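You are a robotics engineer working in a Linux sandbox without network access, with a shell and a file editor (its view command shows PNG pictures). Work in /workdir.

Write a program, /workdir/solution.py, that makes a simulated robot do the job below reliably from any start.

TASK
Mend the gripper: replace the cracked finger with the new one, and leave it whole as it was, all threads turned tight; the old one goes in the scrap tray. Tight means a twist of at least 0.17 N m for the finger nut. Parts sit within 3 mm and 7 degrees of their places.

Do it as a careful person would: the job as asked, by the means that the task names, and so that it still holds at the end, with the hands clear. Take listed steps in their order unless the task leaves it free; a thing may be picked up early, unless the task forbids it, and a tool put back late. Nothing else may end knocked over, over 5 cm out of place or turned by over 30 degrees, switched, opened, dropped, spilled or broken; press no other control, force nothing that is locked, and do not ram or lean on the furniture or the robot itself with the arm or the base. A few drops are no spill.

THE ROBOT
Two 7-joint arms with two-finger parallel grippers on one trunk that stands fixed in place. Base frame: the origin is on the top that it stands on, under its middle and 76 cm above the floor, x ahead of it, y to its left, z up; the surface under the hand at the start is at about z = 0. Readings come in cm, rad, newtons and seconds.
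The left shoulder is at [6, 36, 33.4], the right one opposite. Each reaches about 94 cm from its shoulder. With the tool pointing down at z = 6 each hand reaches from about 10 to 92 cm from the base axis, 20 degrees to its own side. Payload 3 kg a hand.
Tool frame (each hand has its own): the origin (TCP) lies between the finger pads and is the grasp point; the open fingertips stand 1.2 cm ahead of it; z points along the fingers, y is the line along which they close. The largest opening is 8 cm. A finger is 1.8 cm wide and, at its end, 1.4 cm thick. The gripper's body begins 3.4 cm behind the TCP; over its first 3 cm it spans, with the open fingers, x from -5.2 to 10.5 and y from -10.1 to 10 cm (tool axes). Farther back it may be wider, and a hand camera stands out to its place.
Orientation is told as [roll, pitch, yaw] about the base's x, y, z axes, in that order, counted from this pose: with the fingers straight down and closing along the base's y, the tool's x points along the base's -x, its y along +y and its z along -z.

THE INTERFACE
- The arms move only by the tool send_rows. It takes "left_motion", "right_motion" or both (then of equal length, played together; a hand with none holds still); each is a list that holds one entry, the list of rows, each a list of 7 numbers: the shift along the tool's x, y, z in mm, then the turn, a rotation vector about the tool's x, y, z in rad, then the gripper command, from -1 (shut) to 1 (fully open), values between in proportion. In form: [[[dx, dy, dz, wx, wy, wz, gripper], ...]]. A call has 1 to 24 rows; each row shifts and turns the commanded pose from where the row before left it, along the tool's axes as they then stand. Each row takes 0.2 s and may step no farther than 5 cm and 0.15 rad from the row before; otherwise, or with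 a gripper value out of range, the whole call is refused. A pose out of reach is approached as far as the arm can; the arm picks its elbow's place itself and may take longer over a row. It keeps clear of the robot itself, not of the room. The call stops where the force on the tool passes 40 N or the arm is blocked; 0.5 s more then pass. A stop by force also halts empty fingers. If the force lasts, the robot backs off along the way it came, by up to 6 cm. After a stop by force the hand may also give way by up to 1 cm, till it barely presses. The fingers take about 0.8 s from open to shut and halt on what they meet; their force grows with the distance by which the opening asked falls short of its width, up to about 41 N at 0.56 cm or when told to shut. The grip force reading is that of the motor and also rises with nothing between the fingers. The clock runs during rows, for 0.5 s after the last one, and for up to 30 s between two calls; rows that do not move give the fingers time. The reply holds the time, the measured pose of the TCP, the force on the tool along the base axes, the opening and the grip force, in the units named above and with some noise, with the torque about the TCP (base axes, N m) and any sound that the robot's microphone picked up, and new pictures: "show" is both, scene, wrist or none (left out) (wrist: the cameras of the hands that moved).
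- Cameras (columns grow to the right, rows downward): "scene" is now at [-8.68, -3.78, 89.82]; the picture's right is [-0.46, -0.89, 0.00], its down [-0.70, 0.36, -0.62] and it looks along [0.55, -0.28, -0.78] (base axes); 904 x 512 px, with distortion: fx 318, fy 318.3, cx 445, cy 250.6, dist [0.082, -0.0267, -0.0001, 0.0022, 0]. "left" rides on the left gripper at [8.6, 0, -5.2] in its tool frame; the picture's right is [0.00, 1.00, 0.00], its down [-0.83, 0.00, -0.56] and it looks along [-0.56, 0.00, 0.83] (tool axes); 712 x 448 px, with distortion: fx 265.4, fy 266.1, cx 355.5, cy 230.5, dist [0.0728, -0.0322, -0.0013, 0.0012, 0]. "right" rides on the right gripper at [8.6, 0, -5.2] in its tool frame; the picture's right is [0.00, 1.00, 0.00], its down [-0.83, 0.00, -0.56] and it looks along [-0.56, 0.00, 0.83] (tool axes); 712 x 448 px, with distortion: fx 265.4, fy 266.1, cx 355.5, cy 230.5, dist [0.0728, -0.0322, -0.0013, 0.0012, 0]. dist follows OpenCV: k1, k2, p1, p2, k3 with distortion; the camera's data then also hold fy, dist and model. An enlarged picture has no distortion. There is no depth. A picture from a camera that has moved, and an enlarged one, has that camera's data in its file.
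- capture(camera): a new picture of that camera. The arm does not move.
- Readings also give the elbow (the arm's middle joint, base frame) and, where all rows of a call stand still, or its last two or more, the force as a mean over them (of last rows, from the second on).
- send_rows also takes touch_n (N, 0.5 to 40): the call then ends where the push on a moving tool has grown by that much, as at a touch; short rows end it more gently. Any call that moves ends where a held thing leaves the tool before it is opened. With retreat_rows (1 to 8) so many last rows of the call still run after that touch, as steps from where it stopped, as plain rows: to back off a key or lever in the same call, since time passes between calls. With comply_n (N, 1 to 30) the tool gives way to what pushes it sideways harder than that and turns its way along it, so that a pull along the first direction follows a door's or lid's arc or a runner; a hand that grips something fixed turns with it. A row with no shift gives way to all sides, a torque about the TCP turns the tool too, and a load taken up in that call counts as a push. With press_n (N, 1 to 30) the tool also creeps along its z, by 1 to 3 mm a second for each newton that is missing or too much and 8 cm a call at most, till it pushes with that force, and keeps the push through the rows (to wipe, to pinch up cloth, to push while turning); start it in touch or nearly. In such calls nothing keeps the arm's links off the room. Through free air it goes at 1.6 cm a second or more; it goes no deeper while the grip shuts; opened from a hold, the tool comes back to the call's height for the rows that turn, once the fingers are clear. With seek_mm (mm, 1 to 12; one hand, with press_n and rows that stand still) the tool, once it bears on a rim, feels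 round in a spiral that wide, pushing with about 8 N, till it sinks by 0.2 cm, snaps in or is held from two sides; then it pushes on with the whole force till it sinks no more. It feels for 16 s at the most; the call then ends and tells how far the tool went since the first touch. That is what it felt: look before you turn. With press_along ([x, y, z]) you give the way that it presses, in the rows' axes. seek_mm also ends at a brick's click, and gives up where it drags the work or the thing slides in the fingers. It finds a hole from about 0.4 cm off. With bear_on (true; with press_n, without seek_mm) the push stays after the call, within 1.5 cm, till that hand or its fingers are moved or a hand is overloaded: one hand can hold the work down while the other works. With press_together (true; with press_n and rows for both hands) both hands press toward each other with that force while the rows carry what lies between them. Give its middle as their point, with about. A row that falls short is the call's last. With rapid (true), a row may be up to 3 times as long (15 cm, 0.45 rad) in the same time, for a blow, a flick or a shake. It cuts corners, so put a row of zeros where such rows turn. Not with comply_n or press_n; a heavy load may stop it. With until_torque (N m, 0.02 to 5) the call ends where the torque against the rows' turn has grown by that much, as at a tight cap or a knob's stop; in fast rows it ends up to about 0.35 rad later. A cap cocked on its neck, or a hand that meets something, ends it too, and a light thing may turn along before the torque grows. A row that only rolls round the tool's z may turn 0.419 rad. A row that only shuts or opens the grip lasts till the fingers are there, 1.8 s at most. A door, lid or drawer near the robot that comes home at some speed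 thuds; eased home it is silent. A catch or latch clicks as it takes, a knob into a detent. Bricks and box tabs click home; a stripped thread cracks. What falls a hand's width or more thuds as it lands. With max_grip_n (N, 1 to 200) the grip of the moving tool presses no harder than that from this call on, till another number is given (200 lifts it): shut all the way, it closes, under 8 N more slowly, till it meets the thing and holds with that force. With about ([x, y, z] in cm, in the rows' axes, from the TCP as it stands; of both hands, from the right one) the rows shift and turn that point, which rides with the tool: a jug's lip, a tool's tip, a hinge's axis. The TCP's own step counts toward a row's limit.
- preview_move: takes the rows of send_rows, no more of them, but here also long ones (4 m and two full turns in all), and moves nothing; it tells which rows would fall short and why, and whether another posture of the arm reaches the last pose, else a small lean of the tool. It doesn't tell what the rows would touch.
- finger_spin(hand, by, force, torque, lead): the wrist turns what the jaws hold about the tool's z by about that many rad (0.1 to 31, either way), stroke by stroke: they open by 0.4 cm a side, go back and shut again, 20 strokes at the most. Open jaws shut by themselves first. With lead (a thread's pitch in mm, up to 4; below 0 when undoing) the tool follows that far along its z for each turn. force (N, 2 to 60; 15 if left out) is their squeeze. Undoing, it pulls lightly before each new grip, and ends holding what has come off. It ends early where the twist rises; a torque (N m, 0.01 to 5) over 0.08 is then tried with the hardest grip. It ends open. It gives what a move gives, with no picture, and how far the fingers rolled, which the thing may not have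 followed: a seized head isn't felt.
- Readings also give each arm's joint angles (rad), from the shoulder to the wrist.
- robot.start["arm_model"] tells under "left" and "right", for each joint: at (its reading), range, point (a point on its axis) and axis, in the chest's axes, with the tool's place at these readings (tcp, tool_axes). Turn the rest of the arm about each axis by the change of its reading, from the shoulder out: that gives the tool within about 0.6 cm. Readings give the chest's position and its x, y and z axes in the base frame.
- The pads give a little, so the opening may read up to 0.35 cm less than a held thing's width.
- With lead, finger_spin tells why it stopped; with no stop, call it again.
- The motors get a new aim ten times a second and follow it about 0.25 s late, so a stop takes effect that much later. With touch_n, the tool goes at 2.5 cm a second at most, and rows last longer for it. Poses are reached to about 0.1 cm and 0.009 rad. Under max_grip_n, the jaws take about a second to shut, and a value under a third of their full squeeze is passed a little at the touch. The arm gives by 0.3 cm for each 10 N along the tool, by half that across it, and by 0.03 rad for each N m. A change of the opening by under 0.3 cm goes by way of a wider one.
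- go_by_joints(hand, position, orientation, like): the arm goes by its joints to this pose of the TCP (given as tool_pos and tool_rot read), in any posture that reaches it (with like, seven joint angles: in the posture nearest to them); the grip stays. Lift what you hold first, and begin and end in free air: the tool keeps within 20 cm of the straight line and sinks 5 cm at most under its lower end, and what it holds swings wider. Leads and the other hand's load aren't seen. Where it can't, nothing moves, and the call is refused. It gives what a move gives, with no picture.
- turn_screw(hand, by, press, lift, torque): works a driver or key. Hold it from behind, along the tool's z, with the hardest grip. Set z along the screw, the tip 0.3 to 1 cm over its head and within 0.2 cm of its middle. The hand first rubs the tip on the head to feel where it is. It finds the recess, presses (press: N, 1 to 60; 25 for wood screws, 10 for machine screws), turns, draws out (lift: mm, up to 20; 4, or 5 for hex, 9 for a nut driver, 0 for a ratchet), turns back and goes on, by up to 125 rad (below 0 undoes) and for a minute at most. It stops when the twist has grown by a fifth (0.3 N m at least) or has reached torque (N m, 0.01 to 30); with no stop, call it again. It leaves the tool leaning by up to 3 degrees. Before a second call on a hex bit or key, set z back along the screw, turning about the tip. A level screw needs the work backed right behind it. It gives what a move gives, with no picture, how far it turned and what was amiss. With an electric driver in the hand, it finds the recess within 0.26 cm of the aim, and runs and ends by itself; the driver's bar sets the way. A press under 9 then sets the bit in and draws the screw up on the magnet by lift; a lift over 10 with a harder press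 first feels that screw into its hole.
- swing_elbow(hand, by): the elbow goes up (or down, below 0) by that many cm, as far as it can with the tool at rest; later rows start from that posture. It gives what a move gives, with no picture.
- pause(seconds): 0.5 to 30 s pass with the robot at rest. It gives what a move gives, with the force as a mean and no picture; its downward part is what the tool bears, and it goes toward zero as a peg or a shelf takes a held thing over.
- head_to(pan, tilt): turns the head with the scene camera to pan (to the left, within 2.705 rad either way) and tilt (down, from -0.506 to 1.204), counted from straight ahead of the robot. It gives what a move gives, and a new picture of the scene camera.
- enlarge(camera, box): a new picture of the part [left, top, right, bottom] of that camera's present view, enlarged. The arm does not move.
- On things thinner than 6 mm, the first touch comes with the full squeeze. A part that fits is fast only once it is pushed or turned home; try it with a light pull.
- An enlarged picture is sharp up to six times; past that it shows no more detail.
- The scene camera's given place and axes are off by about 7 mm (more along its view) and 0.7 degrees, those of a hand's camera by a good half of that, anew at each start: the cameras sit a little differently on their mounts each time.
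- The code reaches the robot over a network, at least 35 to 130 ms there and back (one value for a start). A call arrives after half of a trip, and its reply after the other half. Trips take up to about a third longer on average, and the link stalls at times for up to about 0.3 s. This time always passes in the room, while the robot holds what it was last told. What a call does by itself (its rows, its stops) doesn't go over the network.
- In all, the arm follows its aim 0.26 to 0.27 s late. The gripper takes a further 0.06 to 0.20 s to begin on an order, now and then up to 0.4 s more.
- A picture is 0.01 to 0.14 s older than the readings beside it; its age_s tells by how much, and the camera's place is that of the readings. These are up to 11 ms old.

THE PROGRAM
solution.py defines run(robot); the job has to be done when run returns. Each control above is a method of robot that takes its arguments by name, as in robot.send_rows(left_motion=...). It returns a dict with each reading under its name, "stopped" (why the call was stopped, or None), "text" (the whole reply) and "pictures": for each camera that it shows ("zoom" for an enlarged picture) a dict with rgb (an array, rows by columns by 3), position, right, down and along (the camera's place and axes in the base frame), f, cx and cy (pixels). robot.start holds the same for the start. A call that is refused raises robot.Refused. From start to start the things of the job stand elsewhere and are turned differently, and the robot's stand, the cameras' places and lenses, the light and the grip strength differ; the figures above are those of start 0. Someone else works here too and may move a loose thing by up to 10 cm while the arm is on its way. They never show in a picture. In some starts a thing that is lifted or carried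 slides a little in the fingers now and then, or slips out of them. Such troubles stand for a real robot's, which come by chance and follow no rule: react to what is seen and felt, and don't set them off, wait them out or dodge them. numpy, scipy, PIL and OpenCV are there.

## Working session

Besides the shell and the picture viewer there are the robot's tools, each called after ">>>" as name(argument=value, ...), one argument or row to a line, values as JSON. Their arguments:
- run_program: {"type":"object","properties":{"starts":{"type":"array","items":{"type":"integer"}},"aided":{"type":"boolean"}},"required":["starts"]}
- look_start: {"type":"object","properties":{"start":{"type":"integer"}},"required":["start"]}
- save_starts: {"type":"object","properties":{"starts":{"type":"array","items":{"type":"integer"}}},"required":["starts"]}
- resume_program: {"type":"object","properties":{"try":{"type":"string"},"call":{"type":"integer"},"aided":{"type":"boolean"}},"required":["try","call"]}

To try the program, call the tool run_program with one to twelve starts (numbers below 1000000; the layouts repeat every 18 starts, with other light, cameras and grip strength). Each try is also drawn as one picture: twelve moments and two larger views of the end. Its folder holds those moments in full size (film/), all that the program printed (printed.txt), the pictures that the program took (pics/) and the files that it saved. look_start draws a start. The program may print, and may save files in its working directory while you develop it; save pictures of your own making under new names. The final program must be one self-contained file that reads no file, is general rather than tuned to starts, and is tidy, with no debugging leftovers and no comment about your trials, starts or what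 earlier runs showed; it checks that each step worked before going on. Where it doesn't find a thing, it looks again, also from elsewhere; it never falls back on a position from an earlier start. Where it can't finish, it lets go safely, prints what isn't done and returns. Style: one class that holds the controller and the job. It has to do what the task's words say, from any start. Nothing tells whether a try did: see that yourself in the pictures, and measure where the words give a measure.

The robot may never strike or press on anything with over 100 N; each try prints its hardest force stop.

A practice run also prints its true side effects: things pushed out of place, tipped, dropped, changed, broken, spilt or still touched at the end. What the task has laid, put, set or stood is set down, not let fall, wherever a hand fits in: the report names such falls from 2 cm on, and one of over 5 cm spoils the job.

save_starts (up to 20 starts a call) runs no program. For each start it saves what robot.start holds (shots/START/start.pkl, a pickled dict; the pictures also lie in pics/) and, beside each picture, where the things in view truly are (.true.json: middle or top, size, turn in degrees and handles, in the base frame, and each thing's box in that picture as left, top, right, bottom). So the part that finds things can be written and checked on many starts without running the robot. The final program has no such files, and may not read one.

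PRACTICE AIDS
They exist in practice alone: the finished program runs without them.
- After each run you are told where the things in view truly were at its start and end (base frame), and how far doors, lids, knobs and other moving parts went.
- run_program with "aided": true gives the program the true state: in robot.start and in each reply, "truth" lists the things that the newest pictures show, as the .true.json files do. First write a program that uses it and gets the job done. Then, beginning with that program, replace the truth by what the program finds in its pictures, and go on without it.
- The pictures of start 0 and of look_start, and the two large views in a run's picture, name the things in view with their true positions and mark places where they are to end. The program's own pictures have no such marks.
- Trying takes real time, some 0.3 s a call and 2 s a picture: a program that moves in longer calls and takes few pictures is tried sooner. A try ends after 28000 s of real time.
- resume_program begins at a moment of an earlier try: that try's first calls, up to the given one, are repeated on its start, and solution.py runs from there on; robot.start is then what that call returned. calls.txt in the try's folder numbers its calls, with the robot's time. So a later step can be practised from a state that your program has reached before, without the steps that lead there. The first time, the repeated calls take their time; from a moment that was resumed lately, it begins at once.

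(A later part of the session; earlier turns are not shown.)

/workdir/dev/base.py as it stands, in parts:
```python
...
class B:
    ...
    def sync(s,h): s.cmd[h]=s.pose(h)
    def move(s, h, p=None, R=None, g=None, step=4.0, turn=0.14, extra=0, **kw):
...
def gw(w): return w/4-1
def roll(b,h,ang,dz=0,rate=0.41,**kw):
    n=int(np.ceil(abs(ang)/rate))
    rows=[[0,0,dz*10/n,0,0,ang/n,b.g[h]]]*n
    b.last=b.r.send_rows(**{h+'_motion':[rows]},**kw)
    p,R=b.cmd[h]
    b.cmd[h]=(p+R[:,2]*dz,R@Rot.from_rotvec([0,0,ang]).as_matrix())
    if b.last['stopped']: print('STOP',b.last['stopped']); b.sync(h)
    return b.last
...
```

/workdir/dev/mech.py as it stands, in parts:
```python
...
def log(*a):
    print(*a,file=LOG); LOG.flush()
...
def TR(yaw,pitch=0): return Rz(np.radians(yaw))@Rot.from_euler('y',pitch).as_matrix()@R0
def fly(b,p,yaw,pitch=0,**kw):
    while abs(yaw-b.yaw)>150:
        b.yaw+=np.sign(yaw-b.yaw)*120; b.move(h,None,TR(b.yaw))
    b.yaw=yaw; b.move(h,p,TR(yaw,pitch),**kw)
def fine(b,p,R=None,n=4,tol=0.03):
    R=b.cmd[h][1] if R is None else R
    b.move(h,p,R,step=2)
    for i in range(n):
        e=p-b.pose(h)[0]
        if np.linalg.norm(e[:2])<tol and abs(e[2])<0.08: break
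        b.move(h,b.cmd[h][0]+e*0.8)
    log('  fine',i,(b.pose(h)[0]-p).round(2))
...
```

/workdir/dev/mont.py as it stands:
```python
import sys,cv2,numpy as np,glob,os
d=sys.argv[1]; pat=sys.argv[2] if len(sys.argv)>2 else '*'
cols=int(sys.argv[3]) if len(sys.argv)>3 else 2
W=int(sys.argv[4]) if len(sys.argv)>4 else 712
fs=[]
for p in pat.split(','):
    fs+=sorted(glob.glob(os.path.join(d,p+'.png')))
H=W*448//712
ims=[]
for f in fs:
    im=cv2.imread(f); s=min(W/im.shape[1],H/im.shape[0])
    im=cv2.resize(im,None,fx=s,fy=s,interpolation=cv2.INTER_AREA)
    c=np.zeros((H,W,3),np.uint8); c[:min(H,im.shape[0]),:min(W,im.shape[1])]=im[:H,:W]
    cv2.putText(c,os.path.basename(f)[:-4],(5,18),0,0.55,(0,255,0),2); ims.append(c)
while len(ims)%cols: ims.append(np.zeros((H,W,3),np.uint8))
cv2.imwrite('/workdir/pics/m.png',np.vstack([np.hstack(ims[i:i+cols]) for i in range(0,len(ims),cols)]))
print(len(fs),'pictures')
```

```bash
cd /workdir; cut -c1-2500 runs/011_start0/log.txt
```

```text
  fine 1 [ 0.   -0.02 -0.01]
[('finger n', [59.0, -22.3, 13.3], -71.0), ('gripper', [52.6, -25.7, 6.9], 47.0), ('gripper ', [54.7, -28.0, 0.5], 45.0)]
['stopped', 'text', 't', 'left_tool_pos', 'left_tool_rot', 'left_ft_force', 'left_mean force', 'left_ft_torque', 'left_grip_width', 'left_gripper_force', 'left_joint angles', 'left_elbow', 'right_tool_pos', 'right_tool_rot', 'right_ft_force', 'right_mean force', 'right_ft_torque', 'right_grip_width', 'right_gripper_force', 'right_joint angles', 'right_elbow', "right joints allow a turn about the tool's z of", 'chest position', 'chest axes', 'head pan, tilt', 'truth', 'pictures']
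[{'name': 'new finger', 'centre': [56.0, -22.1, 12.9], 'size': [6.6, 6.6, 6.4], 'yaw': 47.0, 'tilt': 0, 'foot_top_z': [9.7, 16.1]}, {'name': 'clamp bar', 'centre': [57.3, -20.8, 11.1], 'size': [1.8, 6.6, 1.2], 'yaw': 47.0, 'tilt': 0, 'foot_top_z': [10.5, 11.7]}, {'name': 'new finger', 'centre': [49.2, -29.3, 12.9], 'size': [6.6, 6.6, 6.4], 'yaw': -133.0, 'tilt': 0, 'foot_top_z': [9.7, 16.1]}, {'name': 'clamp bar', 'centre': [48.0, -30.6, 11.1], 'size': [1.8, 6.6, 1.2], 'yaw': 47.0, 'tilt': 0, 'foot_top_z': [10.5, 11.7]}, {'name': 'finger nut', 'centre': [59.0, -22.3, 13.3], 'size': [2.4, 2.4, 3.2], 'yaw': -71.0, 'tilt': 0, 'foot_top_z': [11.7, 14.9]}, {'name': 'finger nut', 'centre': [72.4, -11.8, 2.5], 'size': [2.4, 2.4, 3.2], 'yaw': 123.0, 'tilt': 0, 'foot_top_z': [0.9, 4.1]}, {'name': 'finger nut', 'centre': [49.6, -32.2, 13.3], 'size': [2.4, 2.4, 3.2], 'yaw': 47.0, 'tilt': 0, 'foot_top_z': [11.7, 14.9]}, {'name': 'finger nut', 'centre': [46.3, -29.0, 13.3], 'size': [2.4, 2.4, 3.2], 'yaw': 47.0, 'tilt': 0, 'foot_top_z': [11.7, 14.9]}, {'name': 'cracked finger', 'centre': [39.5, -41.4, 4.5], 'size': [6.6, 6.6, 6.4], 'yaw': 46.0, 'tilt': 0, 'foot_top_z': [1.3, 7.7]}, {'name': 'scrap tray', 'top': [39.5, -41.8, 1.3], 'size': [11.4, 16.4], 'yaw': 45.0}, {'name': 'gripper', 'centre': [52.6, -25.7, 6.9], 'size': [18.8, 10.0, 12.0], 'yaw': 47.0, 'tilt': 0, 'foot_top_z': [0.9, 12.9]}, {'name': 'gripper service board', 'centre': [54.7, -28.0, 0.5], 'size': [56.0, 28.0, 0.9], 'yaw': 45.0, 'tilt': 0, 'foot_top_z': [0.0, 0.9]}, {'name': 'scrap tray', 'centre': [39.5, -41.8, 2.4], 'size': [12.0, 17.0, 3.0], 'yaw': 45.0, 'tilt': 0, 'foot_top_z': [0.9, 3.9]}, {'name': 'gripper leaflet', 'centre': [27.4, -4.4, 13.3], 'size': [42.0, 19.3, 26.5], 'yaw': 30.0, 'tilt': 0, 'foot_top_z': [0.0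, 26.5]}, {'name': 'flat wooden bar', 'centre': [45.5, 28.6, 0.8], 'size': [6.2, 3.2, 1.5], 'yaw': 72.0, 'tilt': 0, 'foot_top_z': [0.0, 1.5]}, {'name': 'small play cup', 'centre': [36.1, 39.9, 3.0], 'size': [6.2, 6.0, 6.0], 'yaw': 45.0, 'tilt': 0, 'foot_top_z': [0.0, 6.0]}]
0 1.435 [-0.013  0.015  0.03 ] [-0.4   0.45 -0.25] 41.0 None 
1 1.391 [0.01  0.01  0.042] [ 0.025 -0.375  0.325] 40.9 None 
2 1.358 [0.003 0.005 0.03 ] [ 0.275 -0.2    0.275] 41.3 None [('finger n', [59.0, -22.3, 13.3], -77.0), ('gripper', [52.6, -25.7, 6.9], 47.0), ('gripper ', [54.7, -28.0, 0.5], 45.0)]
3 1.316 [0.022 0.02  0.04 ] [-0.3    0.1    0.275] 40.8 None 
4 1.276 [0.02  0.022 0.022] [-0.05 -0.3   0.4 ] 41.0 None 
5 1.236 [0.05  0.077 0.017] [ 0.025 -0.175 -0.325] 41.2 None [('finger n', [59.0, -22.3, 13.3], -84.0), ('gripper', [52.6, -25.7, 6.9], 47.0), ('gripper ', [54.7, -28.0, 0.5], 45.0)]
6 1.196 [ 0.015 -0.     0.052] [-0.3    0.275  0.7  ] 40.9 None 
7 1.152 [0.023 0.022 0.092] [ 2.25   2.175 -0.35 ] 41.3 None 
8 1.115 [-0.013  0.015  0.083] [0.175 0.175 0.65 ] 41.5 None [('finger n', [59.0, -22.3, 13.3], -89.0), ('gripper', [52.6, -25.7, 6.9], 46.0), ('gripper ', [54.7, -28.0, 0.5], 45.0)]
9 1.075 [0.02  0.073 0.07 ] [ 1.6    2.575 -0.275] 40.8 None 
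10 1.033 [0.043 0.16  0.073] [-0.2  -1.15  0.95] 41.0 None 
11 0.995 [-0.03   0.03   0.115] [-0.475  0.525  0.775] 41.3 None [('finger n', [59.0, -22.3, 13.3], -91.0), ('gripper', [52.6, -25.7, 6.9], 46.0), ('gripper ', [54.7, -28.0, 0.5], 45.0)]
12 0.958 [ 0.017 -0.038  0.043] [-0.45  -0.125  0.5  ] 41.5 None 
13 0.911 [0.212 0.062 0.018] [ 1.525 -0.4    0.05 ] 41.0 None 
14 0.874 [-0.19  -0.155  0.152] [-3.3   -1.275  1.35 ] 40.8 None [('finger n', [59.0, -22.3, 13.3], -95.0), ('gripper', [52.6, -25.7, 6.9], 46.0), ('gripper ', [54.7, -28.0, 0.5], 45.0)]
15 0.836 [0.085 0.1   0.217] [-1.775 -2.55   0.725] 41.0 None 
16 0.796 [0.085 0.025 0.13 ] [ 0.525 -0.375  0.6  ] 40.8 None 
17 0.756 [-0.057 -0.057  0.177] [-0.2   -0.5    0.425] 40.9 None [('finger n', [59.0, -22.3, 13.3], -100.0), ('gripper', [52.6, -25.7, 6.9], 46.0), ('gripper ', [54.7, -28.0, 0.5], 45.0)]
18 0.721 [0.04  0.135 0.242] [-0.35   0.675  0.6  ] 41.0 None 
19 0.681 [0.098 0.035 0.147] [ 0.9  -0.55 -0.3 ] 41.1 None 
20 0.639 [0.203 0.108 0.103] [0.175 0.65  0.425] 41.0 None [('finger n', [59.0, -22.3, 13.3], -102.0), ('gripper', [52.6, -25.7, 6.9], 46.0), ('gripper ', [54.7, -28.0, 0.5], 45.0)]
21 0.594 [-0.083  0.015  0.225] [0.325 1.425 1.   ] 40.5 None 
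t: 714.4
left_tool_pos: [44.95, 30.05, 42.08]
left_tool_rot: [0.0, 0.0, 0.0]
left_ft_force: [-0.6, 0.1, -1.1]
left_mean force: [0.24, 0.17, -0.11]
left_ft_torque: [0.0, -0.03, -0.01]
left_grip_width: 8.01
left_gripper_force: 0.0
left_joint angles: [0.396, -0.534, -0.201, 2.358, -0.106, 1.311, 0.25]
left_elbow: [-2.14, 41.28, 64.54]
right_tool_pos: [58.92, -22.38, 14.66]
right_tool_rot: [0.0, 0.0, 0.594]
right_ft_force: [0.4, 0.9, 1.7]
right_mean force: [1.56, 0.69, 0.31]
right_ft_torque: [0.04, 0.16, 0.21]
right_grip_width: 2.32
right_gripper_force: 40.5
right_joint angles: [-1.689, -0.789, 1.894, 2.162, 0.972, 0.953, -0.972]
right_elbow: [16.44, -12.77, 53.8]
right joints allow a turn about the tool's z of: [3.142, -3.142]
chest position: [0.01, -0.01, 33.41]
chest axes: [[1.0, 0.0, 0.0], [0.0, 1.0, 0.0], [0.0, 0.0, 1.0]]
head pan, tilt: [-0.476, 0.901]
[('finger n', [59.0, -22.3, 13.3], -103.0), ('gripper', [52.6, -25.7, 6.9], 46.0), ('gripper ', [54.7, -28.0, 0.5], 45.0)]
```

```bash
cd /workdir; cat > dev/e11.py <<'EOF'
def tq(b,n=5):
    Ts=[];Fs=[]
    for i in range(n):
        b.move(h); Ts.append(b.last['right_ft_torque'][2]); Fs.append(b.last['right_ft_force'])
    return np.array(Ts),np.mean(Fs,0)
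def TT(b,xy):
    r=b.r.capture(camera=h)
    return [(x['name'][:8],x['centre'],x['yaw']) for x in r['truth'] if 'centre' in x and (x['name']=='gripper' or x['name']=='finger nut' and np.hypot(*(np.array(x['centre'][:2])-xy))<1.5)]
def run(robot):
    b=B(robot); b.yaw=-59; b.g[h]=-1
    xy=np.array([58.97,-22.4])
    b.move(h,g=gw(3.1)); roll(b,h,-2.5); fine(b,np.r_[xy,14.5]); log(TT(b,xy))
    b.last=b.r.finger_spin(hand=h,by=3,force=15,torque=0.25,lead=1); log(b.last['text'].split('right_elbow')[1],b.last['stopped'],b.last['t']); b.sync(h); log(b.last['right_tool_rot'],b.last['right_tool_pos'],b.last['right_grip_width'],TT(b,xy))
    b.g[h]=gw(3.1); b.move(h,None,TR(135)); fine(b,np.r_[xy,14.5])
    for T0 in (0.2,0.3,0.4,0.6,0.8):
        b.move(h,g=-1,max_grip_n=200,extra=1); y0=b.last['right_tool_rot'][2]
        roll(b,h,1.2,rate=0.05,until_torque=T0); st=b.last['stopped']
        log('T',T0,'rolled',np.degrees(y0-b.last['right_tool_rot'][2]),b.last['right_ft_torque'],st and st[:50],tq(b,3),TT(b,xy),b.last['text'].split('right_elbow')[1][25:])
        b.move(h,g=gw(3.1),extra=1); b.move(h,None,TR(135)); fine(b,np.r_[xy,14.5])
    b.move(h,np.r_[xy,20]); b.yaw=135
    xy=np.array([49.55,-32.3]); fly(b,np.r_[xy,20],0); fine(b,np.r_[xy,14.5]); log(TT(b,xy))
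    b.move(h,g=-1,max_grip_n=200,extra=1)
    for i in range(14):
        roll(b,h,0.05); log(i,b.last['right_tool_rot'][2],b.last['right_ft_torque'],tq(b,1),TT(b,xy))
    b.move(h,g=gw(3.1),extra=1); log(TT(b,xy))
EOF
cat dev/base.py dev/vis.py dev/mech.py dev/e11.py > solution.py
```

```text
(no output)
```

>>> resume_program(
  try="010_start0",
  call=411,
  aided=true,
)

```text
start 0: the program ran to its end; ended at 736 s after 129 calls; force stops 0; side effects: none; picture: runs/012_start0/film.png
truly, at the start (base frame, cm): new finger middle [65.5, -36.0, 4.1], turned -168.0 degrees; clamp bar middle [57.5, -21.1, 11.1], turned 45.0 degrees; new finger middle [49.1, -29.3, 12.9], turned -135.0 degrees; clamp bar middle [47.9, -30.6, 11.1], turned 45.0 degrees; finger nut middle [59.1, -22.6, 13.3], turned 45.0 degrees; finger nut middle [55.9, -19.4, 13.3], turned 45.0 degrees; finger nut middle [49.5, -32.2, 13.3], turned 45.0 degrees; finger nut middle [46.2, -29.0, 13.3], turned 45.0 degrees; cracked finger middle [56.2, -22.3, 12.9], turned 45.0 degrees; scrap tray top [39.6, -41.7, 1.3], turned 45.0 degrees; scrap tray middle [39.6, -41.7, 2.4], turned 45.0 degrees; gripper middle [52.7, -25.8, 6.9], turned 45.0 degrees; gripper leaflet middle [27.4, -4.4, 13.3], turned 30.0 degrees; gripper service board middle [54.8, -27.9, 0.5], turned 45.0 degrees; toy eggplant middle [68.9, 15.5, 1.6], turned 54.0 degrees; small screwdriver middle [54.2, 23.9, 0.7], turned 92.0 degrees
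truly, at the end (base frame, cm): new finger middle [56.0, -22.1, 12.9], turned 47.0 degrees; clamp bar middle [57.3, -20.9, 11.1], turned 47.0 degrees; new finger middle [49.2, -29.4, 12.9], turned -133.0 degrees; clamp bar middle [48.0, -30.7, 11.1], turned 47.0 degrees; finger nut middle [59.0, -22.3, 13.3], turned -90.0 degrees; finger nut middle [72.5, -11.8, 2.5], turned 123.0 degrees; finger nut middle [49.7, -32.2, 13.3], turned 24.0 degrees; finger nut middle [46.3, -29.1, 13.3], turned 47.0 degrees; cracked finger middle [39.5, -41.5, 4.5], turned 46.0 degrees; scrap tray top [39.5, -41.8, 1.3], turned 45.0 degrees; gripper middle [52.7, -25.7, 6.9], turned 47.0 degrees; gripper service board middle [54.7, -28.0, 0.5], turned 45.0 degrees; scrap tray middle [39.5, -41.8, 2.4], turned 45.0 degrees; gripper leaflet middle [29.3, -5.3, 13.3], turned 30.0 degrees; flat wooden bar middle [45.5, 28.6, 0.8], turned 72.0 degrees; small play cup middle [36.1, 39.9, 3.0], turned 45.0 degrees
STOP stopped in row 10 (right hand): the arm was blocked (upper arm on something outside); the commanded pose is now the measured one
STOP stopped in row 1 (right hand): the arm was blocked (upper arm on something outside); the commanded pose is now the measured one
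STOP stopped in row 1 (right hand): the arm was blocked (upper arm on something outside); the commanded pose is now the measured one
STOP stopped in row 2 (right hand): the arm was blocked (upper arm on something outside); the commanded pose is now the measured one
STOP stopped in row 2 (right hand): the arm was blocked (upper arm on something outside); the commanded pose is now the measured one
STOP stopped in row 2 (right hand): the arm was blocked (upper arm on something outside); the commanded pose is now the measured one
STOP stopped in row 2 (right hand): the arm was blocked (upper arm on something outside); the commanded pose is now the measured one
STOP stopped in row 2 (right hand): the arm was blocked (upper arm on something outside); the commanded pose is now the measured one
STOP stopped in row 3 (right hand): the arm was blocked (upper arm on something outside); the commanded pose is now the measured one
STOP stopped in row 2 (right hand): the arm was blocked (upper arm on something outside); the commanded pose is now the measured one
STOP stopped in row 2 (right hand): the arm was blocked (upper arm on something outside); the commanded pose is now the measured one
STOP stopped in row 2 (right hand): the arm was blocked (upper arm on something outside); the commanded pose is now the measured one
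```

```bash
cd /workdir; cut -c1-700 runs/012_start0/log.txt
```

```text
  fine 3 [-0.02 -0.05  0.09]
[('finger n', [59.0, -22.3, 13.3], -71.0), ('gripper', [52.6, -25.7, 6.9], 47.0)]
: [15.67, -9.78, 50.29]
chest position: [0.01, -0.01, 33.41]
chest axes: [[1.0, 0.0, 0.0], [0.0, 1.0, 0.0], [0.0, 0.0, 1.0]]
head pan, tilt: [-0.476, 0.901]
fingers rolled: 3.002
strokes: 2 None 637.4
[0.003, -0.004, -1.527] [58.96, -21.9, 14.62] 3.7 [('finger n', [59.0, -22.3, 13.3], -90.0), ('gripper', [52.6, -25.7, 6.9], 46.0)]
  fine 3 [-0.02 -0.02  0.02]
T 0.2 rolled 0.0 [-0.27, -0.07, 0.04] stopped in row 2 (right hand): the arm was blocked (array([0.06, 0.05, 0.05]), array([ 0.167, -2.067, -4.333])) [('finger n', [59.0, -22.3, 13.3], -90.0), ('gripper', [52.6, -25.7, 6.9], 46.0)] ght joints allow a turn about the tool's z of: [0.0, -5.76]
the right upper arm leant on something, up to 41 N
chest position: [0.01, -0.01, 33.41]
chest axes: [[1.0, 0.0, 0.0001], [0.0, 1.0, -0.0001], [-0.0001, 0.0001, 1.0]]
head pan, tilt: [-0.476, 0.901]
hardest press of base, trunk or arm so far: 43 N
stops so far: 4
  fine 3 [ 0.04 -0.05  0.  ]
T 0.3 rolled 0.057295779513101455 [0.01, -0.01, -0.03] stopped in row 2 (right hand): the arm was blocked (array([0.19, 0.02, 0.16]), array([-1.   , -0.2  , -0.233])) [('finger n', [59.0, -22.3, 13.3], -90.0), ('gripper', [52.7, -25.7, 6.9], 46.0)] ight joints allow a turn about the tool's z of: [0.0, -5.76]
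chest position: [0.01, -0.01, 33.41]
chest axes: [[1.0, 0.0, 0.0], [0.0, 1.0, 0.0], [0.0, 0.0, 1.0]]
head pan, tilt: [-0.476, 0.901]
hardest press of base, trunk or arm so far: 43 N
stops so far: 6
  fine 3 [-0.19 -0.26  0.05]
T 0.4 rolled 0.0 [-0.13, -0.02, 0.0] stopped in row 2 (right hand): the arm was blocked (array([0.03, 0.07, 0.09]), array([-0.433, -1.733, -0.367])) [('finger n', [59.0, -22.3, 13.3], -90.0), ('gripper', [52.7, -25.7, 6.9], 46.0)] ight joints allow a turn about the tool's z of: [0.0, -5.76]
the right upper arm leant on something, up to 27 N
chest position: [0.01, -0.01, 33.41]
chest axes: [[1.0, 0.0, 0.0001], [0.0, 1.0, -0.0001], [-0.0001, 0.0001, 1.0]]
head pan, tilt: [-0.476, 0.901]
hardest press of base, trunk or arm so far: 43 N
stops so far: 7
  fine 1 [ 0.01 -0.02 -0.02]
T 0.6 rolled -0.11459155902615202 [-0.25, -0.16, 0.07] stopped in row 3 (right hand): the arm was blocked (array([ 0.18,  0.13, -0.04]), array([-0.867,  0.133, -0.167])) [('finger n', [59.0, -22.3, 13.3], -90.0), ('gripper', [52.7, -25.7, 6.9], 46.0)] ight joints allow a turn about the tool's z of: [0.0, -5.76]
chest position: [0.01, -0.01, 33.41]
chest axes: [[1.0, 0.0, 0.0], [0.0, 1.0, 0.0], [0.0, 0.0, 1.0]]
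head pan, tilt: [-0.476, 0.901]
hardest press of base, trunk or arm so far: 43 N
stops so far: 9
  fine 3 [-0.03  0.07  0.1 ]
T 0.8 rolled -0.2291831180523295 [0.09, 0.11, 0.16] stopped in row 2 (right hand): the arm was blocked (array([0.19, 0.07, 0.18]), array([-0.667,  0.2  , -0.433])) [('finger n', [59.0, -22.3, 13.3], -90.0), ('gripper', [52.7, -25.6, 6.9], 47.0)] ight joints allow a turn about the tool's z of: [0.0, -5.76]
chest position: [0.01, -0.01, 33.41]
chest axes: [[1.0, 0.0, 0.0], [0.0, 1.0, 0.0], [0.0, 0.0, 1.0]]
head pan, tilt: [-0.476, 0.901]
hardest press of base, trunk or arm so far: 43 N
stops so far: 11
  fine 2 [0.   0.03 0.02]
  fine 3 [ 0.03 -0.11 -0.01]
[('finger n', [49.7, -32.2, 13.3], 47.0), ('gripper', [52.7, -25.6, 6.9], 47.0)]
0 -0.042 [-0.08, -0.04, 0.08] (array([0.05]), array([-0.4,  6.2,  0.2])) [('finger n', [49.7, -32.2, 13.3], 44.0), ('gripper', [52.7, -25.7, 6.9], 47.0)]
1 -0.093 [-0.02, 0.03, 0.17] (array([0.07]), array([3. , 4.9, 0.1])) [('finger n', [49.7, -32.2, 13.3], 41.0), ('gripper', [52.7, -25.7, 6.9], 47.0)]
2 -0.136 [-0.05, -0.01, 0.17] (array([0.13]), array([-0.9,  6.9,  0.2])) [('finger n', [49.7, -32.2, 13.3], 39.0), ('gripper', [52.7, -25.7, 6.9], 47.0)]
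3 -0.189 [-0.06, 0.01, 0.2] (array([0.15]), array([-0.6,  6.1,  1.1])) [('finger n', [49.7, -32.2, 13.3], 36.0), ('gripper', [52.7, -25.7, 6.9], 47.0)]
4 -0.239 [-0.03, -0.01, 0.14] (array([0.15]), array([-0.2,  6. ,  0.6])) [('finger n', [49.7, -32.2, 13.3], 35.0), ('gripper', [52.7, -25.7, 6.9], 47.0)]
5 -0.291 [-0.05, 0.03, 0.15] (array([0.15]), array([ 0. ,  6.6, -0.1])) [('finger n', [49.7, -32.2, 13.3], 35.0), ('gripper', [52.7, -25.7, 6.9], 47.0)]
6 -0.335 [-0.01, -0.02, 0.19] (array([0.13]), array([-1.7,  7.4,  1.7])) [('finger n', [49.7, -32.2, 13.3], 35.0), ('gripper', [52.7, -25.7, 6.9], 47.0)]
7 -0.384 [0.05, -0.02, 0.18] (array([0.05]), array([1.1, 5.6, 0.4])) [('finger n', [49.7, -32.2, 13.3], 33.0), ('gripper', [52.7, -25.7, 6.9], 47.0)]
8 -0.433 [-0.01, 0.03, 0.31] (array([0.17]), array([ 1.3,  5.5, -0.4])) [('finger n', [49.7, -32.2, 13.3], 31.0), ('gripper', [52.7, -25.7, 6.9], 47.0)]
9 -0.485 [-0.06, 0.02, 0.32] (array([0.16]), array([-0.3,  5.8,  0.3])) [('finger n', [49.7, -32.2, 13.3], 29.0), ('gripper', [52.7, -25.7, 6.9], 47.0)]
10 -0.529 [0.08, -0.06, 0.27] (array([0.19]), array([0.3, 4.3, 0.7])) [('finger n', [49.7, -32.2, 13.3], 28.0), ('gripper', [52.7, -25.7, 6.9], 47.0)]
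11 -0.581 [0.09, -0.13, 0.29] (array([0.14]), array([0.6, 3.4, 1.1])) [('finger n', [49.7, -32.2, 13.3], 26.0), ('gripper', [52.7, -25.7, 6.9], 47.0)]
12 -0.628 [-0.04, -0.05, 0.4] (array([0.31]), array([2.7, 5.2, 0.2])) [('finger n', [49.7, -32.2, 13.3], 25.0), ('gripper', [52.7, -25.7, 6.9], 47.0)]
13 -0.684 [-0.02, 0.02, 0.35] (array([0.18]), array([1.9, 5.2, 0.5])) [('finger n', [49.7, -32.2, 13.3], 24.0), ('gripper', [52.7, -25.7, 6.9], 47.0)]
[('finger n', [49.7, -32.2, 13.3], 24.0), ('gripper', [52.7, -25.7, 6.9], 47.0)]
```

```bash
cd /workdir; cat > dev/e12.py <<'EOF'
def tq(b,n=5):
    Ts=[];Fs=[]
    for i in range(n):
        b.move(h); Ts.append(b.last['right_ft_torque'][2]); Fs.append(b.last['right_ft_force'])
    return np.array(Ts),np.mean(Fs,0)
def TT(b,xy):
    r=b.r.capture(camera=h)
    return [(x['name'][:8],x['centre'],x['yaw']) for x in r['truth'] if 'centre' in x and (x['name']=='gripper' or x['name']=='finger nut' and np.hypot(*(np.array(x['centre'][:2])-xy))<1.5)]
def E(b,tag): log(tag,b.last['t'],b.last['right_elbow'],b.last['right_joint angles'],b.last['right_tool_pos'],b.last['right_tool_rot'])
def run(robot):
    b=B(robot); b.yaw=-59; b.g[h]=-1
    xy=np.array([58.97,-22.4])
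    b.move(h,g=gw(3.6)); E(b,'before')
    b.last=b.r.swing_elbow(hand=h,by=25); E(b,'swung'); log(b.last['text'].split('right_elbow')[1])
    roll(b,h,-2.5);E(b,'rolled'); b.last=b.r.swing_elbow(hand=h,by=25); E(b,'swung'); b.move(h,extra=1); E(b,'still')
    for i in range(3):
        roll(b,h,2);E(b,'+2'); roll(b,h,-4);E(b,'-4'); roll(b,h,2); E(b,'+2')
    fine(b,np.r_[xy,14.5]); log(TT(b,xy))
    for T0 in (0.15,0.25,0.3,0.4,0.5,0.7,1.0):
        b.move(h,g=-1,max_grip_n=200,extra=1); y0=b.last['right_tool_rot'][2]
        roll(b,h,1.2,rate=0.05,until_torque=T0); st=b.last['stopped']
        log('T',T0,'rolled',round(np.degrees(y0-b.last['right_tool_rot'][2])),b.last['right_ft_torque'],st and st[:50],b.last['text'].split('right_elbow')[1][25:].split('chest')[0],b.last['text'].split('head pan')[1][25:],tq(b,3),TT(b,xy))
        b.move(h,g=gw(3.1),extra=1); b.move(h,None,TR(85)); fine(b,np.r_[xy,14.5])
    E(b,'end')
EOF
cat dev/base.py dev/vis.py dev/mech.py dev/e12.py > solution.py
```

```text
(no output)
```

>>> resume_program(
  try="010_start0",
  call=411,
  aided=true,
)

```text
start 0: the program ran to its end; ended at 739 s after 102 calls; force stops 0; side effects: none; picture: runs/013_start0/film.png
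truly, at the start (base frame, cm): new finger middle [65.5, -36.0, 4.1], turned -168.0 degrees; clamp bar middle [57.5, -21.1, 11.1], turned 45.0 degrees; new finger middle [49.1, -29.3, 12.9], turned -135.0 degrees; clamp bar middle [47.9, -30.6, 11.1], turned 45.0 degrees; finger nut middle [59.1, -22.6, 13.3], turned 45.0 degrees; finger nut middle [55.9, -19.4, 13.3], turned 45.0 degrees; finger nut middle [49.5, -32.2, 13.3], turned 45.0 degrees; finger nut middle [46.2, -29.0, 13.3], turned 45.0 degrees; cracked finger middle [56.2, -22.3, 12.9], turned 45.0 degrees; scrap tray top [39.6, -41.7, 1.3], turned 45.0 degrees; scrap tray middle [39.6, -41.7, 2.4], turned 45.0 degrees; gripper middle [52.7, -25.8, 6.9], turned 45.0 degrees; gripper leaflet middle [27.4, -4.4, 13.3], turned 30.0 degrees; gripper service board middle [54.8, -27.9, 0.5], turned 45.0 degrees; toy eggplant middle [68.9, 15.5, 1.6], turned 54.0 degrees; small screwdriver middle [54.2, 23.9, 0.7], turned 92.0 degrees
truly, at the end (base frame, cm): new finger middle [56.0, -22.1, 12.9], turned 47.0 degrees; clamp bar middle [57.3, -20.8, 11.1], turned 47.0 degrees; new finger middle [49.2, -29.3, 12.9], turned -133.0 degrees; clamp bar middle [48.0, -30.6, 11.1], turned 47.0 degrees; finger nut middle [59.0, -22.3, 13.3], turned -105.0 degrees; finger nut middle [72.5, -11.8, 2.5], turned 123.0 degrees; finger nut middle [49.6, -32.2, 13.3], turned 47.0 degrees; finger nut middle [46.3, -29.0, 13.3], turned 47.0 degrees; cracked finger middle [39.5, -41.4, 4.5], turned 46.0 degrees; scrap tray top [39.5, -41.8, 1.3], turned 45.0 degrees; gripper middle [52.6, -25.6, 6.9], turned 46.0 degrees; gripper service board middle [54.7, -28.0, 0.5], turned 45.0 degrees; scrap tray middle [39.5, -41.8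, 2.4], turned 45.0 degrees; gripper leaflet middle [27.4, -4.4, 13.3], turned 30.0 degrees; flat wooden bar middle [45.5, 28.6, 0.8], turned 72.0 degrees; small play cup middle [36.1, 39.9, 3.0], turned 45.0 degrees
STOP stopped in row 4 (right hand): the torque grew by the amount asked; the commanded pose is now the measured one
STOP stopped in row 4 (right hand): the torque grew by the amount asked; the commanded pose is now the measured one
STOP stopped in row 3 (right hand): the torque grew by the amount asked; the commanded pose is now the measured one
STOP stopped in row 6 (right hand): the torque grew by the amount asked; the commanded pose is now the measured one
STOP stopped in row 8 (right hand): the torque grew by the amount asked; the commanded pose is now the measured one
```

```bash
cd /workdir; cut -c1-700 runs/013_start0/log.txt
```

```text
before 620.3 [15.66, -8.77, 48.69] [-1.621, -1.021, 1.768, 2.136, 1.169, 1.134, 0.56] [59.06, -22.43, 14.62] [-0.002, -0.004, -1.03]
swung 622.5 [20.7, -27.89, 61.31] [-2.449, -0.311, 2.704, 2.227, 0.208, 0.642, 1.138] [59.06, -22.49, 14.6] [-0.002, -0.005, -1.03]
: [20.7, -27.89, 61.31]
right hand out of reach, approached as far as the arm can: row 1
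chest position: [0.01, -0.01, 33.41]
chest axes: [[1.0, 0.0, 0.0], [0.0, 1.0, 0.0], [0.0, 0.0, 1.0]]
head pan, tilt: [-0.476, 0.901]
rolled 624.4 [20.8, -25.17, 60.8] [-2.213, -0.365, 2.47, 2.217, 0.36, 0.668, -1.482] [59.11, -22.45, 14.55] [0.0, 0.004, 1.483]
swung 625.7 [21.09, -28.2, 61.13] [-2.487, -0.307, 2.742, 2.225, 0.19, 0.642, -1.356] [59.11, -22.48, 14.55] [0.0, 0.005, 1.473]
still 626.6 [21.09, -28.2, 61.13] [-2.487, -0.307, 2.742, 2.225, 0.192, 0.642, -1.356] [59.11, -22.46, 14.55] [0.0, 0.003, 1.473]
+2 628.2 [18.98, -20.14, 58.69] [-1.911, -0.504, 2.159, 2.197, 0.628, 0.747, 0.36] [59.07, -22.4, 14.63] [0.0, -0.003, -0.536]
-4 630.9 [21.09, -27.85, 60.86] [-2.445, -0.309, 2.702, 2.232, 0.208, 0.637, -3.374] [58.99, -22.44, 14.6] [0.007, 0.002, -2.801]
+2 632.5 [18.79, -20.55, 58.95] [-1.927, -0.492, 2.178, 2.201, 0.611, 0.738, -1.63] [59.03, -22.4, 14.61] [-0.004, 0.002, 1.464]
+2 634.1 [16.78, -13.37, 53.78] [-1.7, -0.775, 1.906, 2.162, 0.958, 0.934, 0.159] [59.09, -22.48, 14.59] [0.001, -0.005, -0.533]
-4 636.7 [20.32, -26.09, 61.15] [-2.264, -0.344, 2.52, 2.224, 0.316, 0.66, -3.449] [59.0, -22.46, 14.69] [0.005, 0.0, -2.803]
+2 638.3 [18.98, -20.48, 58.74] [-1.927, -0.497, 2.175, 2.197, 0.609, 0.744, -1.632] [59.11, -22.55, 14.62] [-0.002, 0.005, 1.466]
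+2 639.9 [16.62, -12.9, 53.77] [-1.696, -0.782, 1.902, 2.161, 0.962, 0.941, 0.166] [59.05, -22.42, 14.56] [-0.002, -0.005, -0.539]
-4 642.5 [20.27, -25.87, 60.76] [-2.262, -0.344, 2.52, 2.225, 0.314, 0.653, -3.444] [59.03, -22.43, 14.64] [0.009, 0.003, -2.805]
+2 644.0 [18.98, -20.34, 58.97] [-1.923, -0.499, 2.171, 2.199, 0.62, 0.744, -1.634] [59.07, -22.46, 14.57] [-0.002, 0.002, 1.461]
  fine 3 [-0.01 -0.01 -0.01]
[('finger n', [59.0, -22.3, 13.3], -71.0), ('gripper', [52.6, -25.7, 6.9], 47.0)]
T 0.15 rolled 9 [-0.02, 0.01, 0.0] stopped in row 4 (right hand): the torque grew by  right joints allow a turn about the tool's z of: [3.84, -2.443]
 topped in row 4 (right hand): the torque grew by the amount asked; the commanded pose is now the measured one (array([-0.03,  0.  , -0.02]), array([-0.133,  0.1  ,  0.867])) [('finger n', [59.0, -22.3, 13.3], -79.0), ('gripper', [52.6, -25.7, 6.9], 46.0)]
  fine 3 [-0.04  0.04 -0.02]
T 0.25 rolled 10 [-0.05, -0.06, -0.19] stopped in row 4 (right hand): the torque grew by  ight joints allow a turn about the tool's z of: [3.84, -2.443]
 topped in row 4 (right hand): the torque grew by the amount asked; the commanded pose is now the measured one (array([-0.06, -0.07, -0.01]), array([ 1.067, -0.6  , -0.433])) [('finger n', [59.0, -22.3, 13.3], -89.0), ('gripper', [52.6, -25.7, 6.9], 46.0)]
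  fine 0 [ 0.02 -0.01 -0.03]
T 0.3 rolled 6 [-0.1, -0.03, -0.17] stopped in row 3 (right hand): the torque grew by  right joints allow a turn about the tool's z of: [4.014, -2.269]
 topped in row 3 (right hand): the torque grew by the amount asked; the commanded pose is now the measured one (array([-0.08, -0.14,  0.  ]), array([-0.433,  0.3  ,  0.7  ])) [('finger n', [59.0, -22.3, 13.3], -90.0), ('gripper', [52.6, -25.7, 6.9], 46.0)]
  fine 3 [ 0.01 -0.06  0.05]
T 0.4 rolled 13 [0.03, -0.02, -0.06] stopped in row 6 (right hand): the torque grew by  right joints allow a turn about the tool's z of: [3.84, -2.443]
 topped in row 6 (right hand): the torque grew by the amount asked; the commanded pose is now the measured one (array([-0.05, -0.15, -0.05]), array([0.467, 0.167, 0.6  ])) [('finger n', [59.0, -22.3, 13.3], -95.0), ('gripper', [52.6, -25.7, 6.9], 46.0)]
  fine 0 [0.02 0.02 0.  ]
T 0.5 rolled 21 [-0.11, -0.16, -0.06] stopped in row 8 (right hand): the torque grew by  right joints allow a turn about the tool's z of: [3.665, -2.618]
 topped in row 8 (right hand): the torque grew by the amount asked; the commanded pose is now the measured one (array([-0.02,  0.11,  0.12]), array([-1.067,  0.1  ,  1.133])) [('finger n', [59.0, -22.3, 13.3], -100.0), ('gripper', [52.6, -25.7, 6.9], 46.0)]
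  fine 3 [-0.04 -0.04 -0.02]
T 0.7 rolled 68 [0.0, 0.06, 0.42] None ight joints allow a turn about the tool's z of: [2.793, -3.491]
  (array([0.13, 0.29, 0.24]), array([ 0.233, -0.333,  0.467])) [('finger n', [59.0, -22.3, 13.3], -104.0), ('gripper', [52.6, -25.7, 6.9], 46.0)]
  fine 3 [-0.08  0.01  0.03]
T 1.0 rolled 68 [0.02, 0.03, 0.42] None ight joints allow a turn about the tool's z of: [2.793, -3.491]
  (array([0.15, 0.08, 0.02]), array([-1.867,  2.067,  0.067])) [('finger n', [59.0, -22.3, 13.3], -105.0), ('gripper', [52.6, -25.6, 6.9], 47.0)]
  fine 3 [ 0.01 -0.04  0.  ]
end 739.5 [18.88, -20.01, 58.7] [-1.897, -0.52, 2.145, 2.196, 0.649, 0.759, -1.688] [58.98, -22.44, 14.5] [0.002, 0.002, 1.495]
```

```bash
cd /workdir; ls runs/012_start0/film; python3 dev/mont.py runs/012_start0/film '0[789]*,1*' 2 800
```

```text
00_618s.png
01_618s.png
02_651s.png
03_651s.png
04_651s.png
05_686s.png
06_686s.png
07_722s.png
08_722s.png
09_722s.png
10_736s.png
11_736s.png
5 pictures
```

View /workdir/pics/m.png

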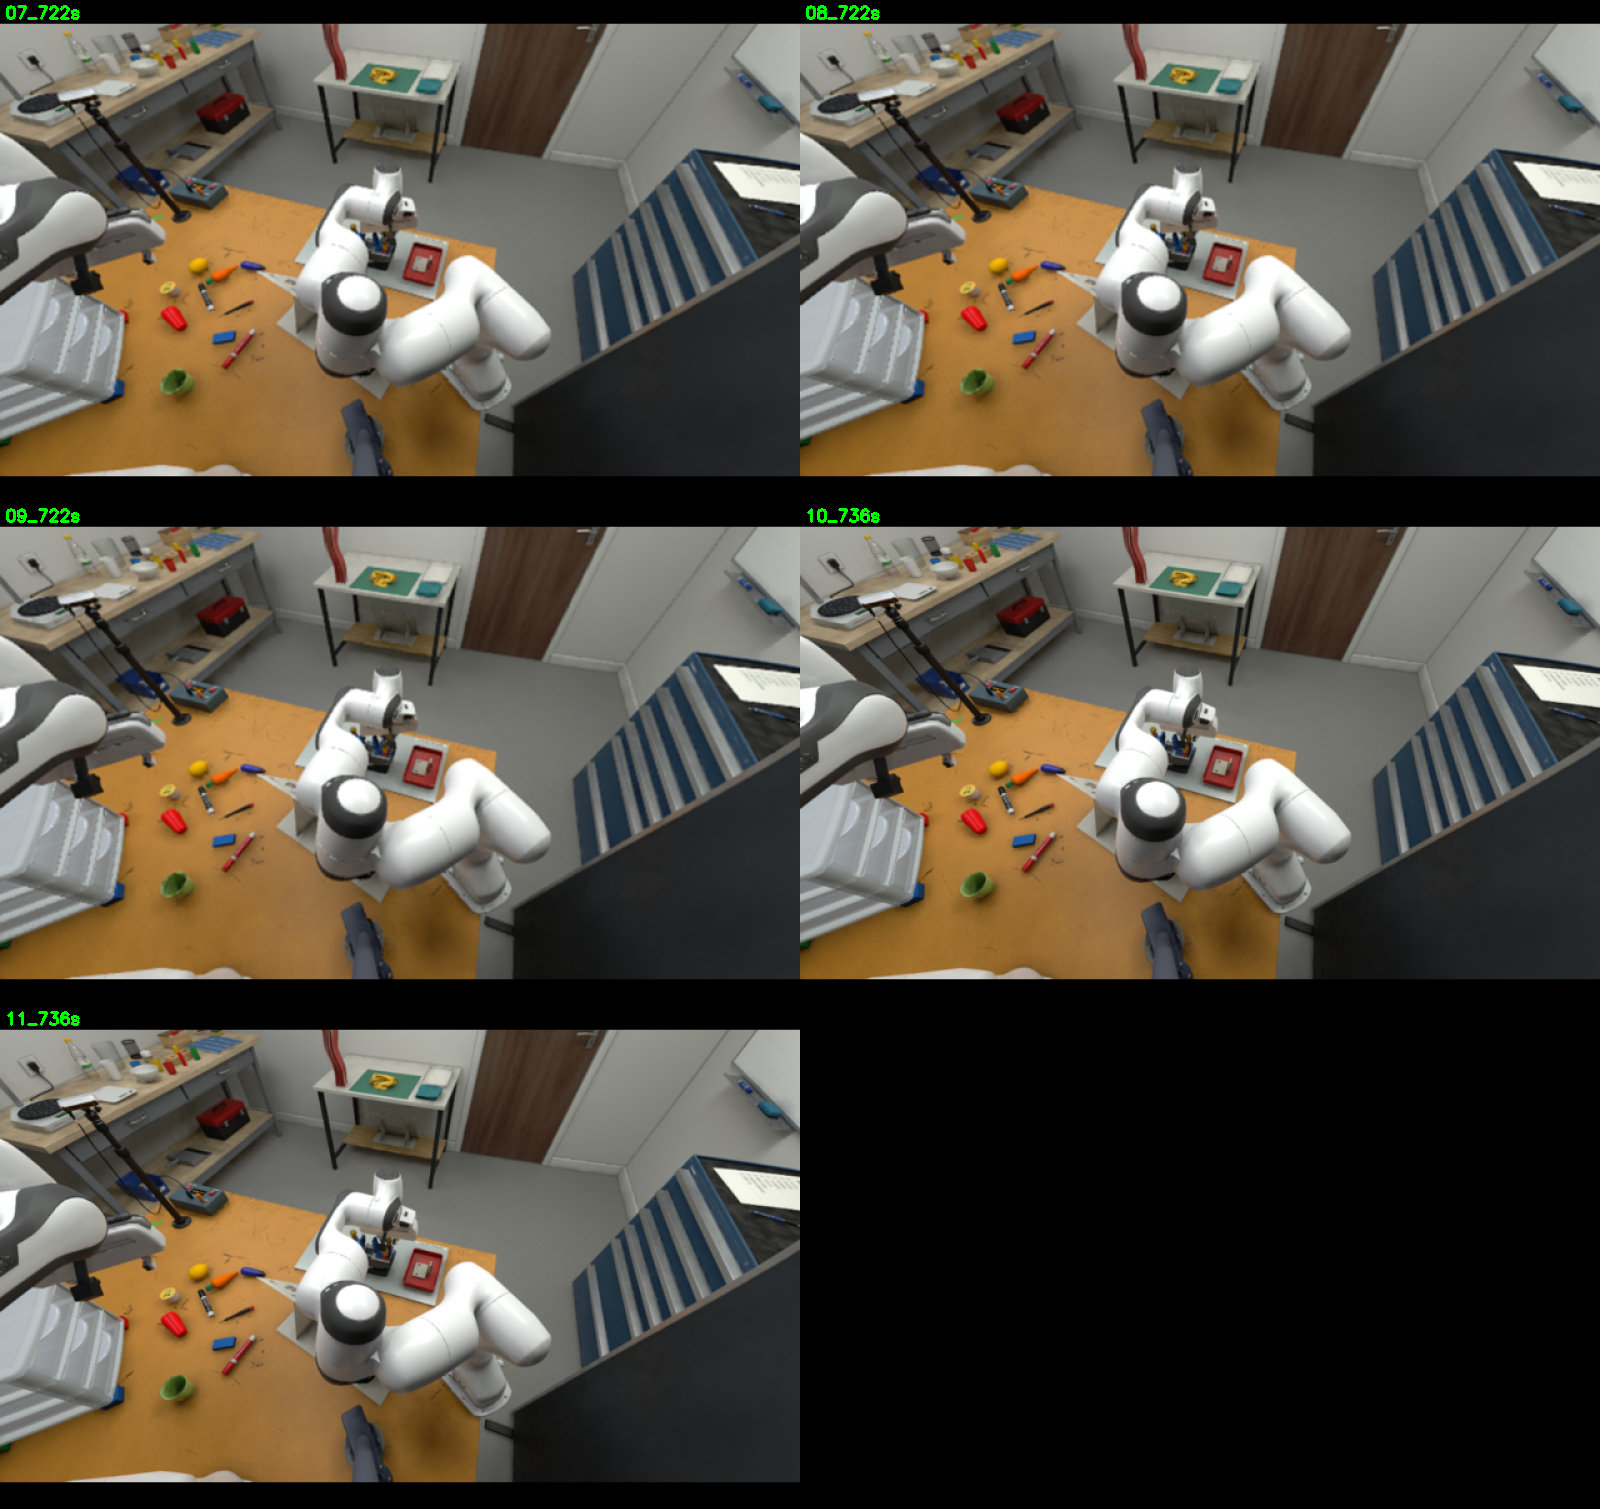

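```bash
cd /workdir; cat > dev/e13.py <<'EOF'
def TT(b,xy):
    r=b.r.capture(camera=h)
    return [(x['name'][:8],x['yaw']) for x in r['truth'] if 'centre' in x and (x['name']=='gripper' or x['name']=='finger nut' and np.hypot(*(np.array(x['centre'][:2])-xy))<1.5)]
def E(b,tag): log(tag,b.last['t'],b.last['right_elbow'],b.last['right_joint angles'],b.last['right_tool_pos'],b.last['right_tool_rot'])
def run(robot):
    b=B(robot); b.yaw=-59; b.g[h]=-1
    xy=np.array([58.97,-22.4])
    b.move(h,g=gw(3.6)); b.move(h,np.r_[xy,26]); fly(b,None,60); E(b,'before')
    b.last=b.r.go_by_joints(hand=h,position=[58.97,-22.4,26],orientation=[0,0,np.radians(60)],like=[0.25,0.15,0,2.1,0,0.9,-0.8]); E(b,'joints'); log(b.last['text'].split('right_elbow')[1]); b.sync(h)
    b.move(h,np.r_[xy,18],TR(60)); E(b,'down')
    for i in range(6):
        roll(b,h,2.2);E(b,'+'); roll(b,h,-4.4);E(b,'-'); roll(b,h,2.2)
    E(b,'mid'); fly(b,None,135)
    fine(b,np.r_[xy,14.6]); log(TT(b,xy))
    for F in (20,26,32,37,200):
        b.move(h,g=-1,max_grip_n=F,extra=1); st=[]
        for i in range(5): b.move(h); st.append(b.last['right_ft_torque'][2])
        roll(b,h,0.4,rate=0.1); ts=[b.last['right_ft_torque'][2]]
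        for i in range(7): roll(b,h,0.08); ts.append(b.last['right_ft_torque'][2])
        log('F',F,b.last['right_gripper_force'],'still',st,'slip',ts,b.last['right_ft_force'],TT(b,xy))
        b.move(h,g=gw(3.1),extra=1); b.move(h,None,TR(135)); fine(b,np.r_[xy,14.6])
    b.move(h,None,TR(45)); fine(b,np.r_[xy,14.6]); b.move(h,g=-1,max_grip_n=35,extra=1)
    for i in range(14):
        roll(b,h,-0.06); log('undo',i,b.last['right_tool_rot'][2],b.last['right_ft_torque'][2],TT(b,xy))
    E(b,'end')
EOF
cat dev/base.py dev/vis.py dev/mech.py dev/e13.py > solution.py
```

```text
(no output)
```

>>> resume_program(
  try="010_start0",
  call=411,
  aided=true,
)

```text
start 0: the program ran to its end; ended at 797 s after 171 calls; force stops 0; side effects: grip nut0 is still touched; picture: runs/014_start0/film.png
truly, at the start (base frame, cm): new finger middle [65.5, -36.0, 4.1], turned -168.0 degrees; clamp bar middle [57.5, -21.1, 11.1], turned 45.0 degrees; new finger middle [49.1, -29.3, 12.9], turned -135.0 degrees; clamp bar middle [47.9, -30.6, 11.1], turned 45.0 degrees; finger nut middle [59.1, -22.6, 13.3], turned 45.0 degrees; finger nut middle [55.9, -19.4, 13.3], turned 45.0 degrees; finger nut middle [49.5, -32.2, 13.3], turned 45.0 degrees; finger nut middle [46.2, -29.0, 13.3], turned 45.0 degrees; cracked finger middle [56.2, -22.3, 12.9], turned 45.0 degrees; scrap tray top [39.6, -41.7, 1.3], turned 45.0 degrees; scrap tray middle [39.6, -41.7, 2.4], turned 45.0 degrees; gripper middle [52.7, -25.8, 6.9], turned 45.0 degrees; gripper leaflet middle [27.4, -4.4, 13.3], turned 30.0 degrees; gripper service board middle [54.8, -27.9, 0.5], turned 45.0 degrees; toy eggplant middle [68.9, 15.5, 1.6], turned 54.0 degrees; small screwdriver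 middle [54.2, 23.9, 0.7], turned 92.0 degrees
truly, at the end (base frame, cm): new finger middle [56.0, -22.1, 12.9], turned 47.0 degrees; clamp bar middle [57.3, -20.9, 11.1], turned 47.0 degrees; new finger middle [49.2, -29.3, 12.9], turned -134.0 degrees; clamp bar middle [47.9, -30.6, 11.1], turned 46.0 degrees; finger nut middle [59.0, -22.4, 13.3], turned -103.0 degrees; finger nut middle [72.4, -11.8, 2.5], turned 123.0 degrees; finger nut middle [49.6, -32.2, 13.3], turned 47.0 degrees; finger nut middle [46.2, -29.0, 13.3], turned 47.0 degrees; cracked finger middle [39.5, -41.5, 4.5], turned 46.0 degrees; scrap tray top [39.5, -41.8, 1.3], turned 45.0 degrees; gripper middle [52.6, -25.7, 6.9], turned 46.0 degrees; gripper service board middle [54.7, -28.0, 0.5], turned 45.0 degrees; scrap tray middle [39.5, -41.8, 2.4], turned 45.0 degrees; gripper leaflet middle [27.4, -4.4, 13.3], turned 30.0 degrees; flat wooden bar middle [45.5, 28.6, 0.8], turned 72.0 degrees; small play cup middle [36.1, 39.9, 3.0], turned 45.0 degrees
```

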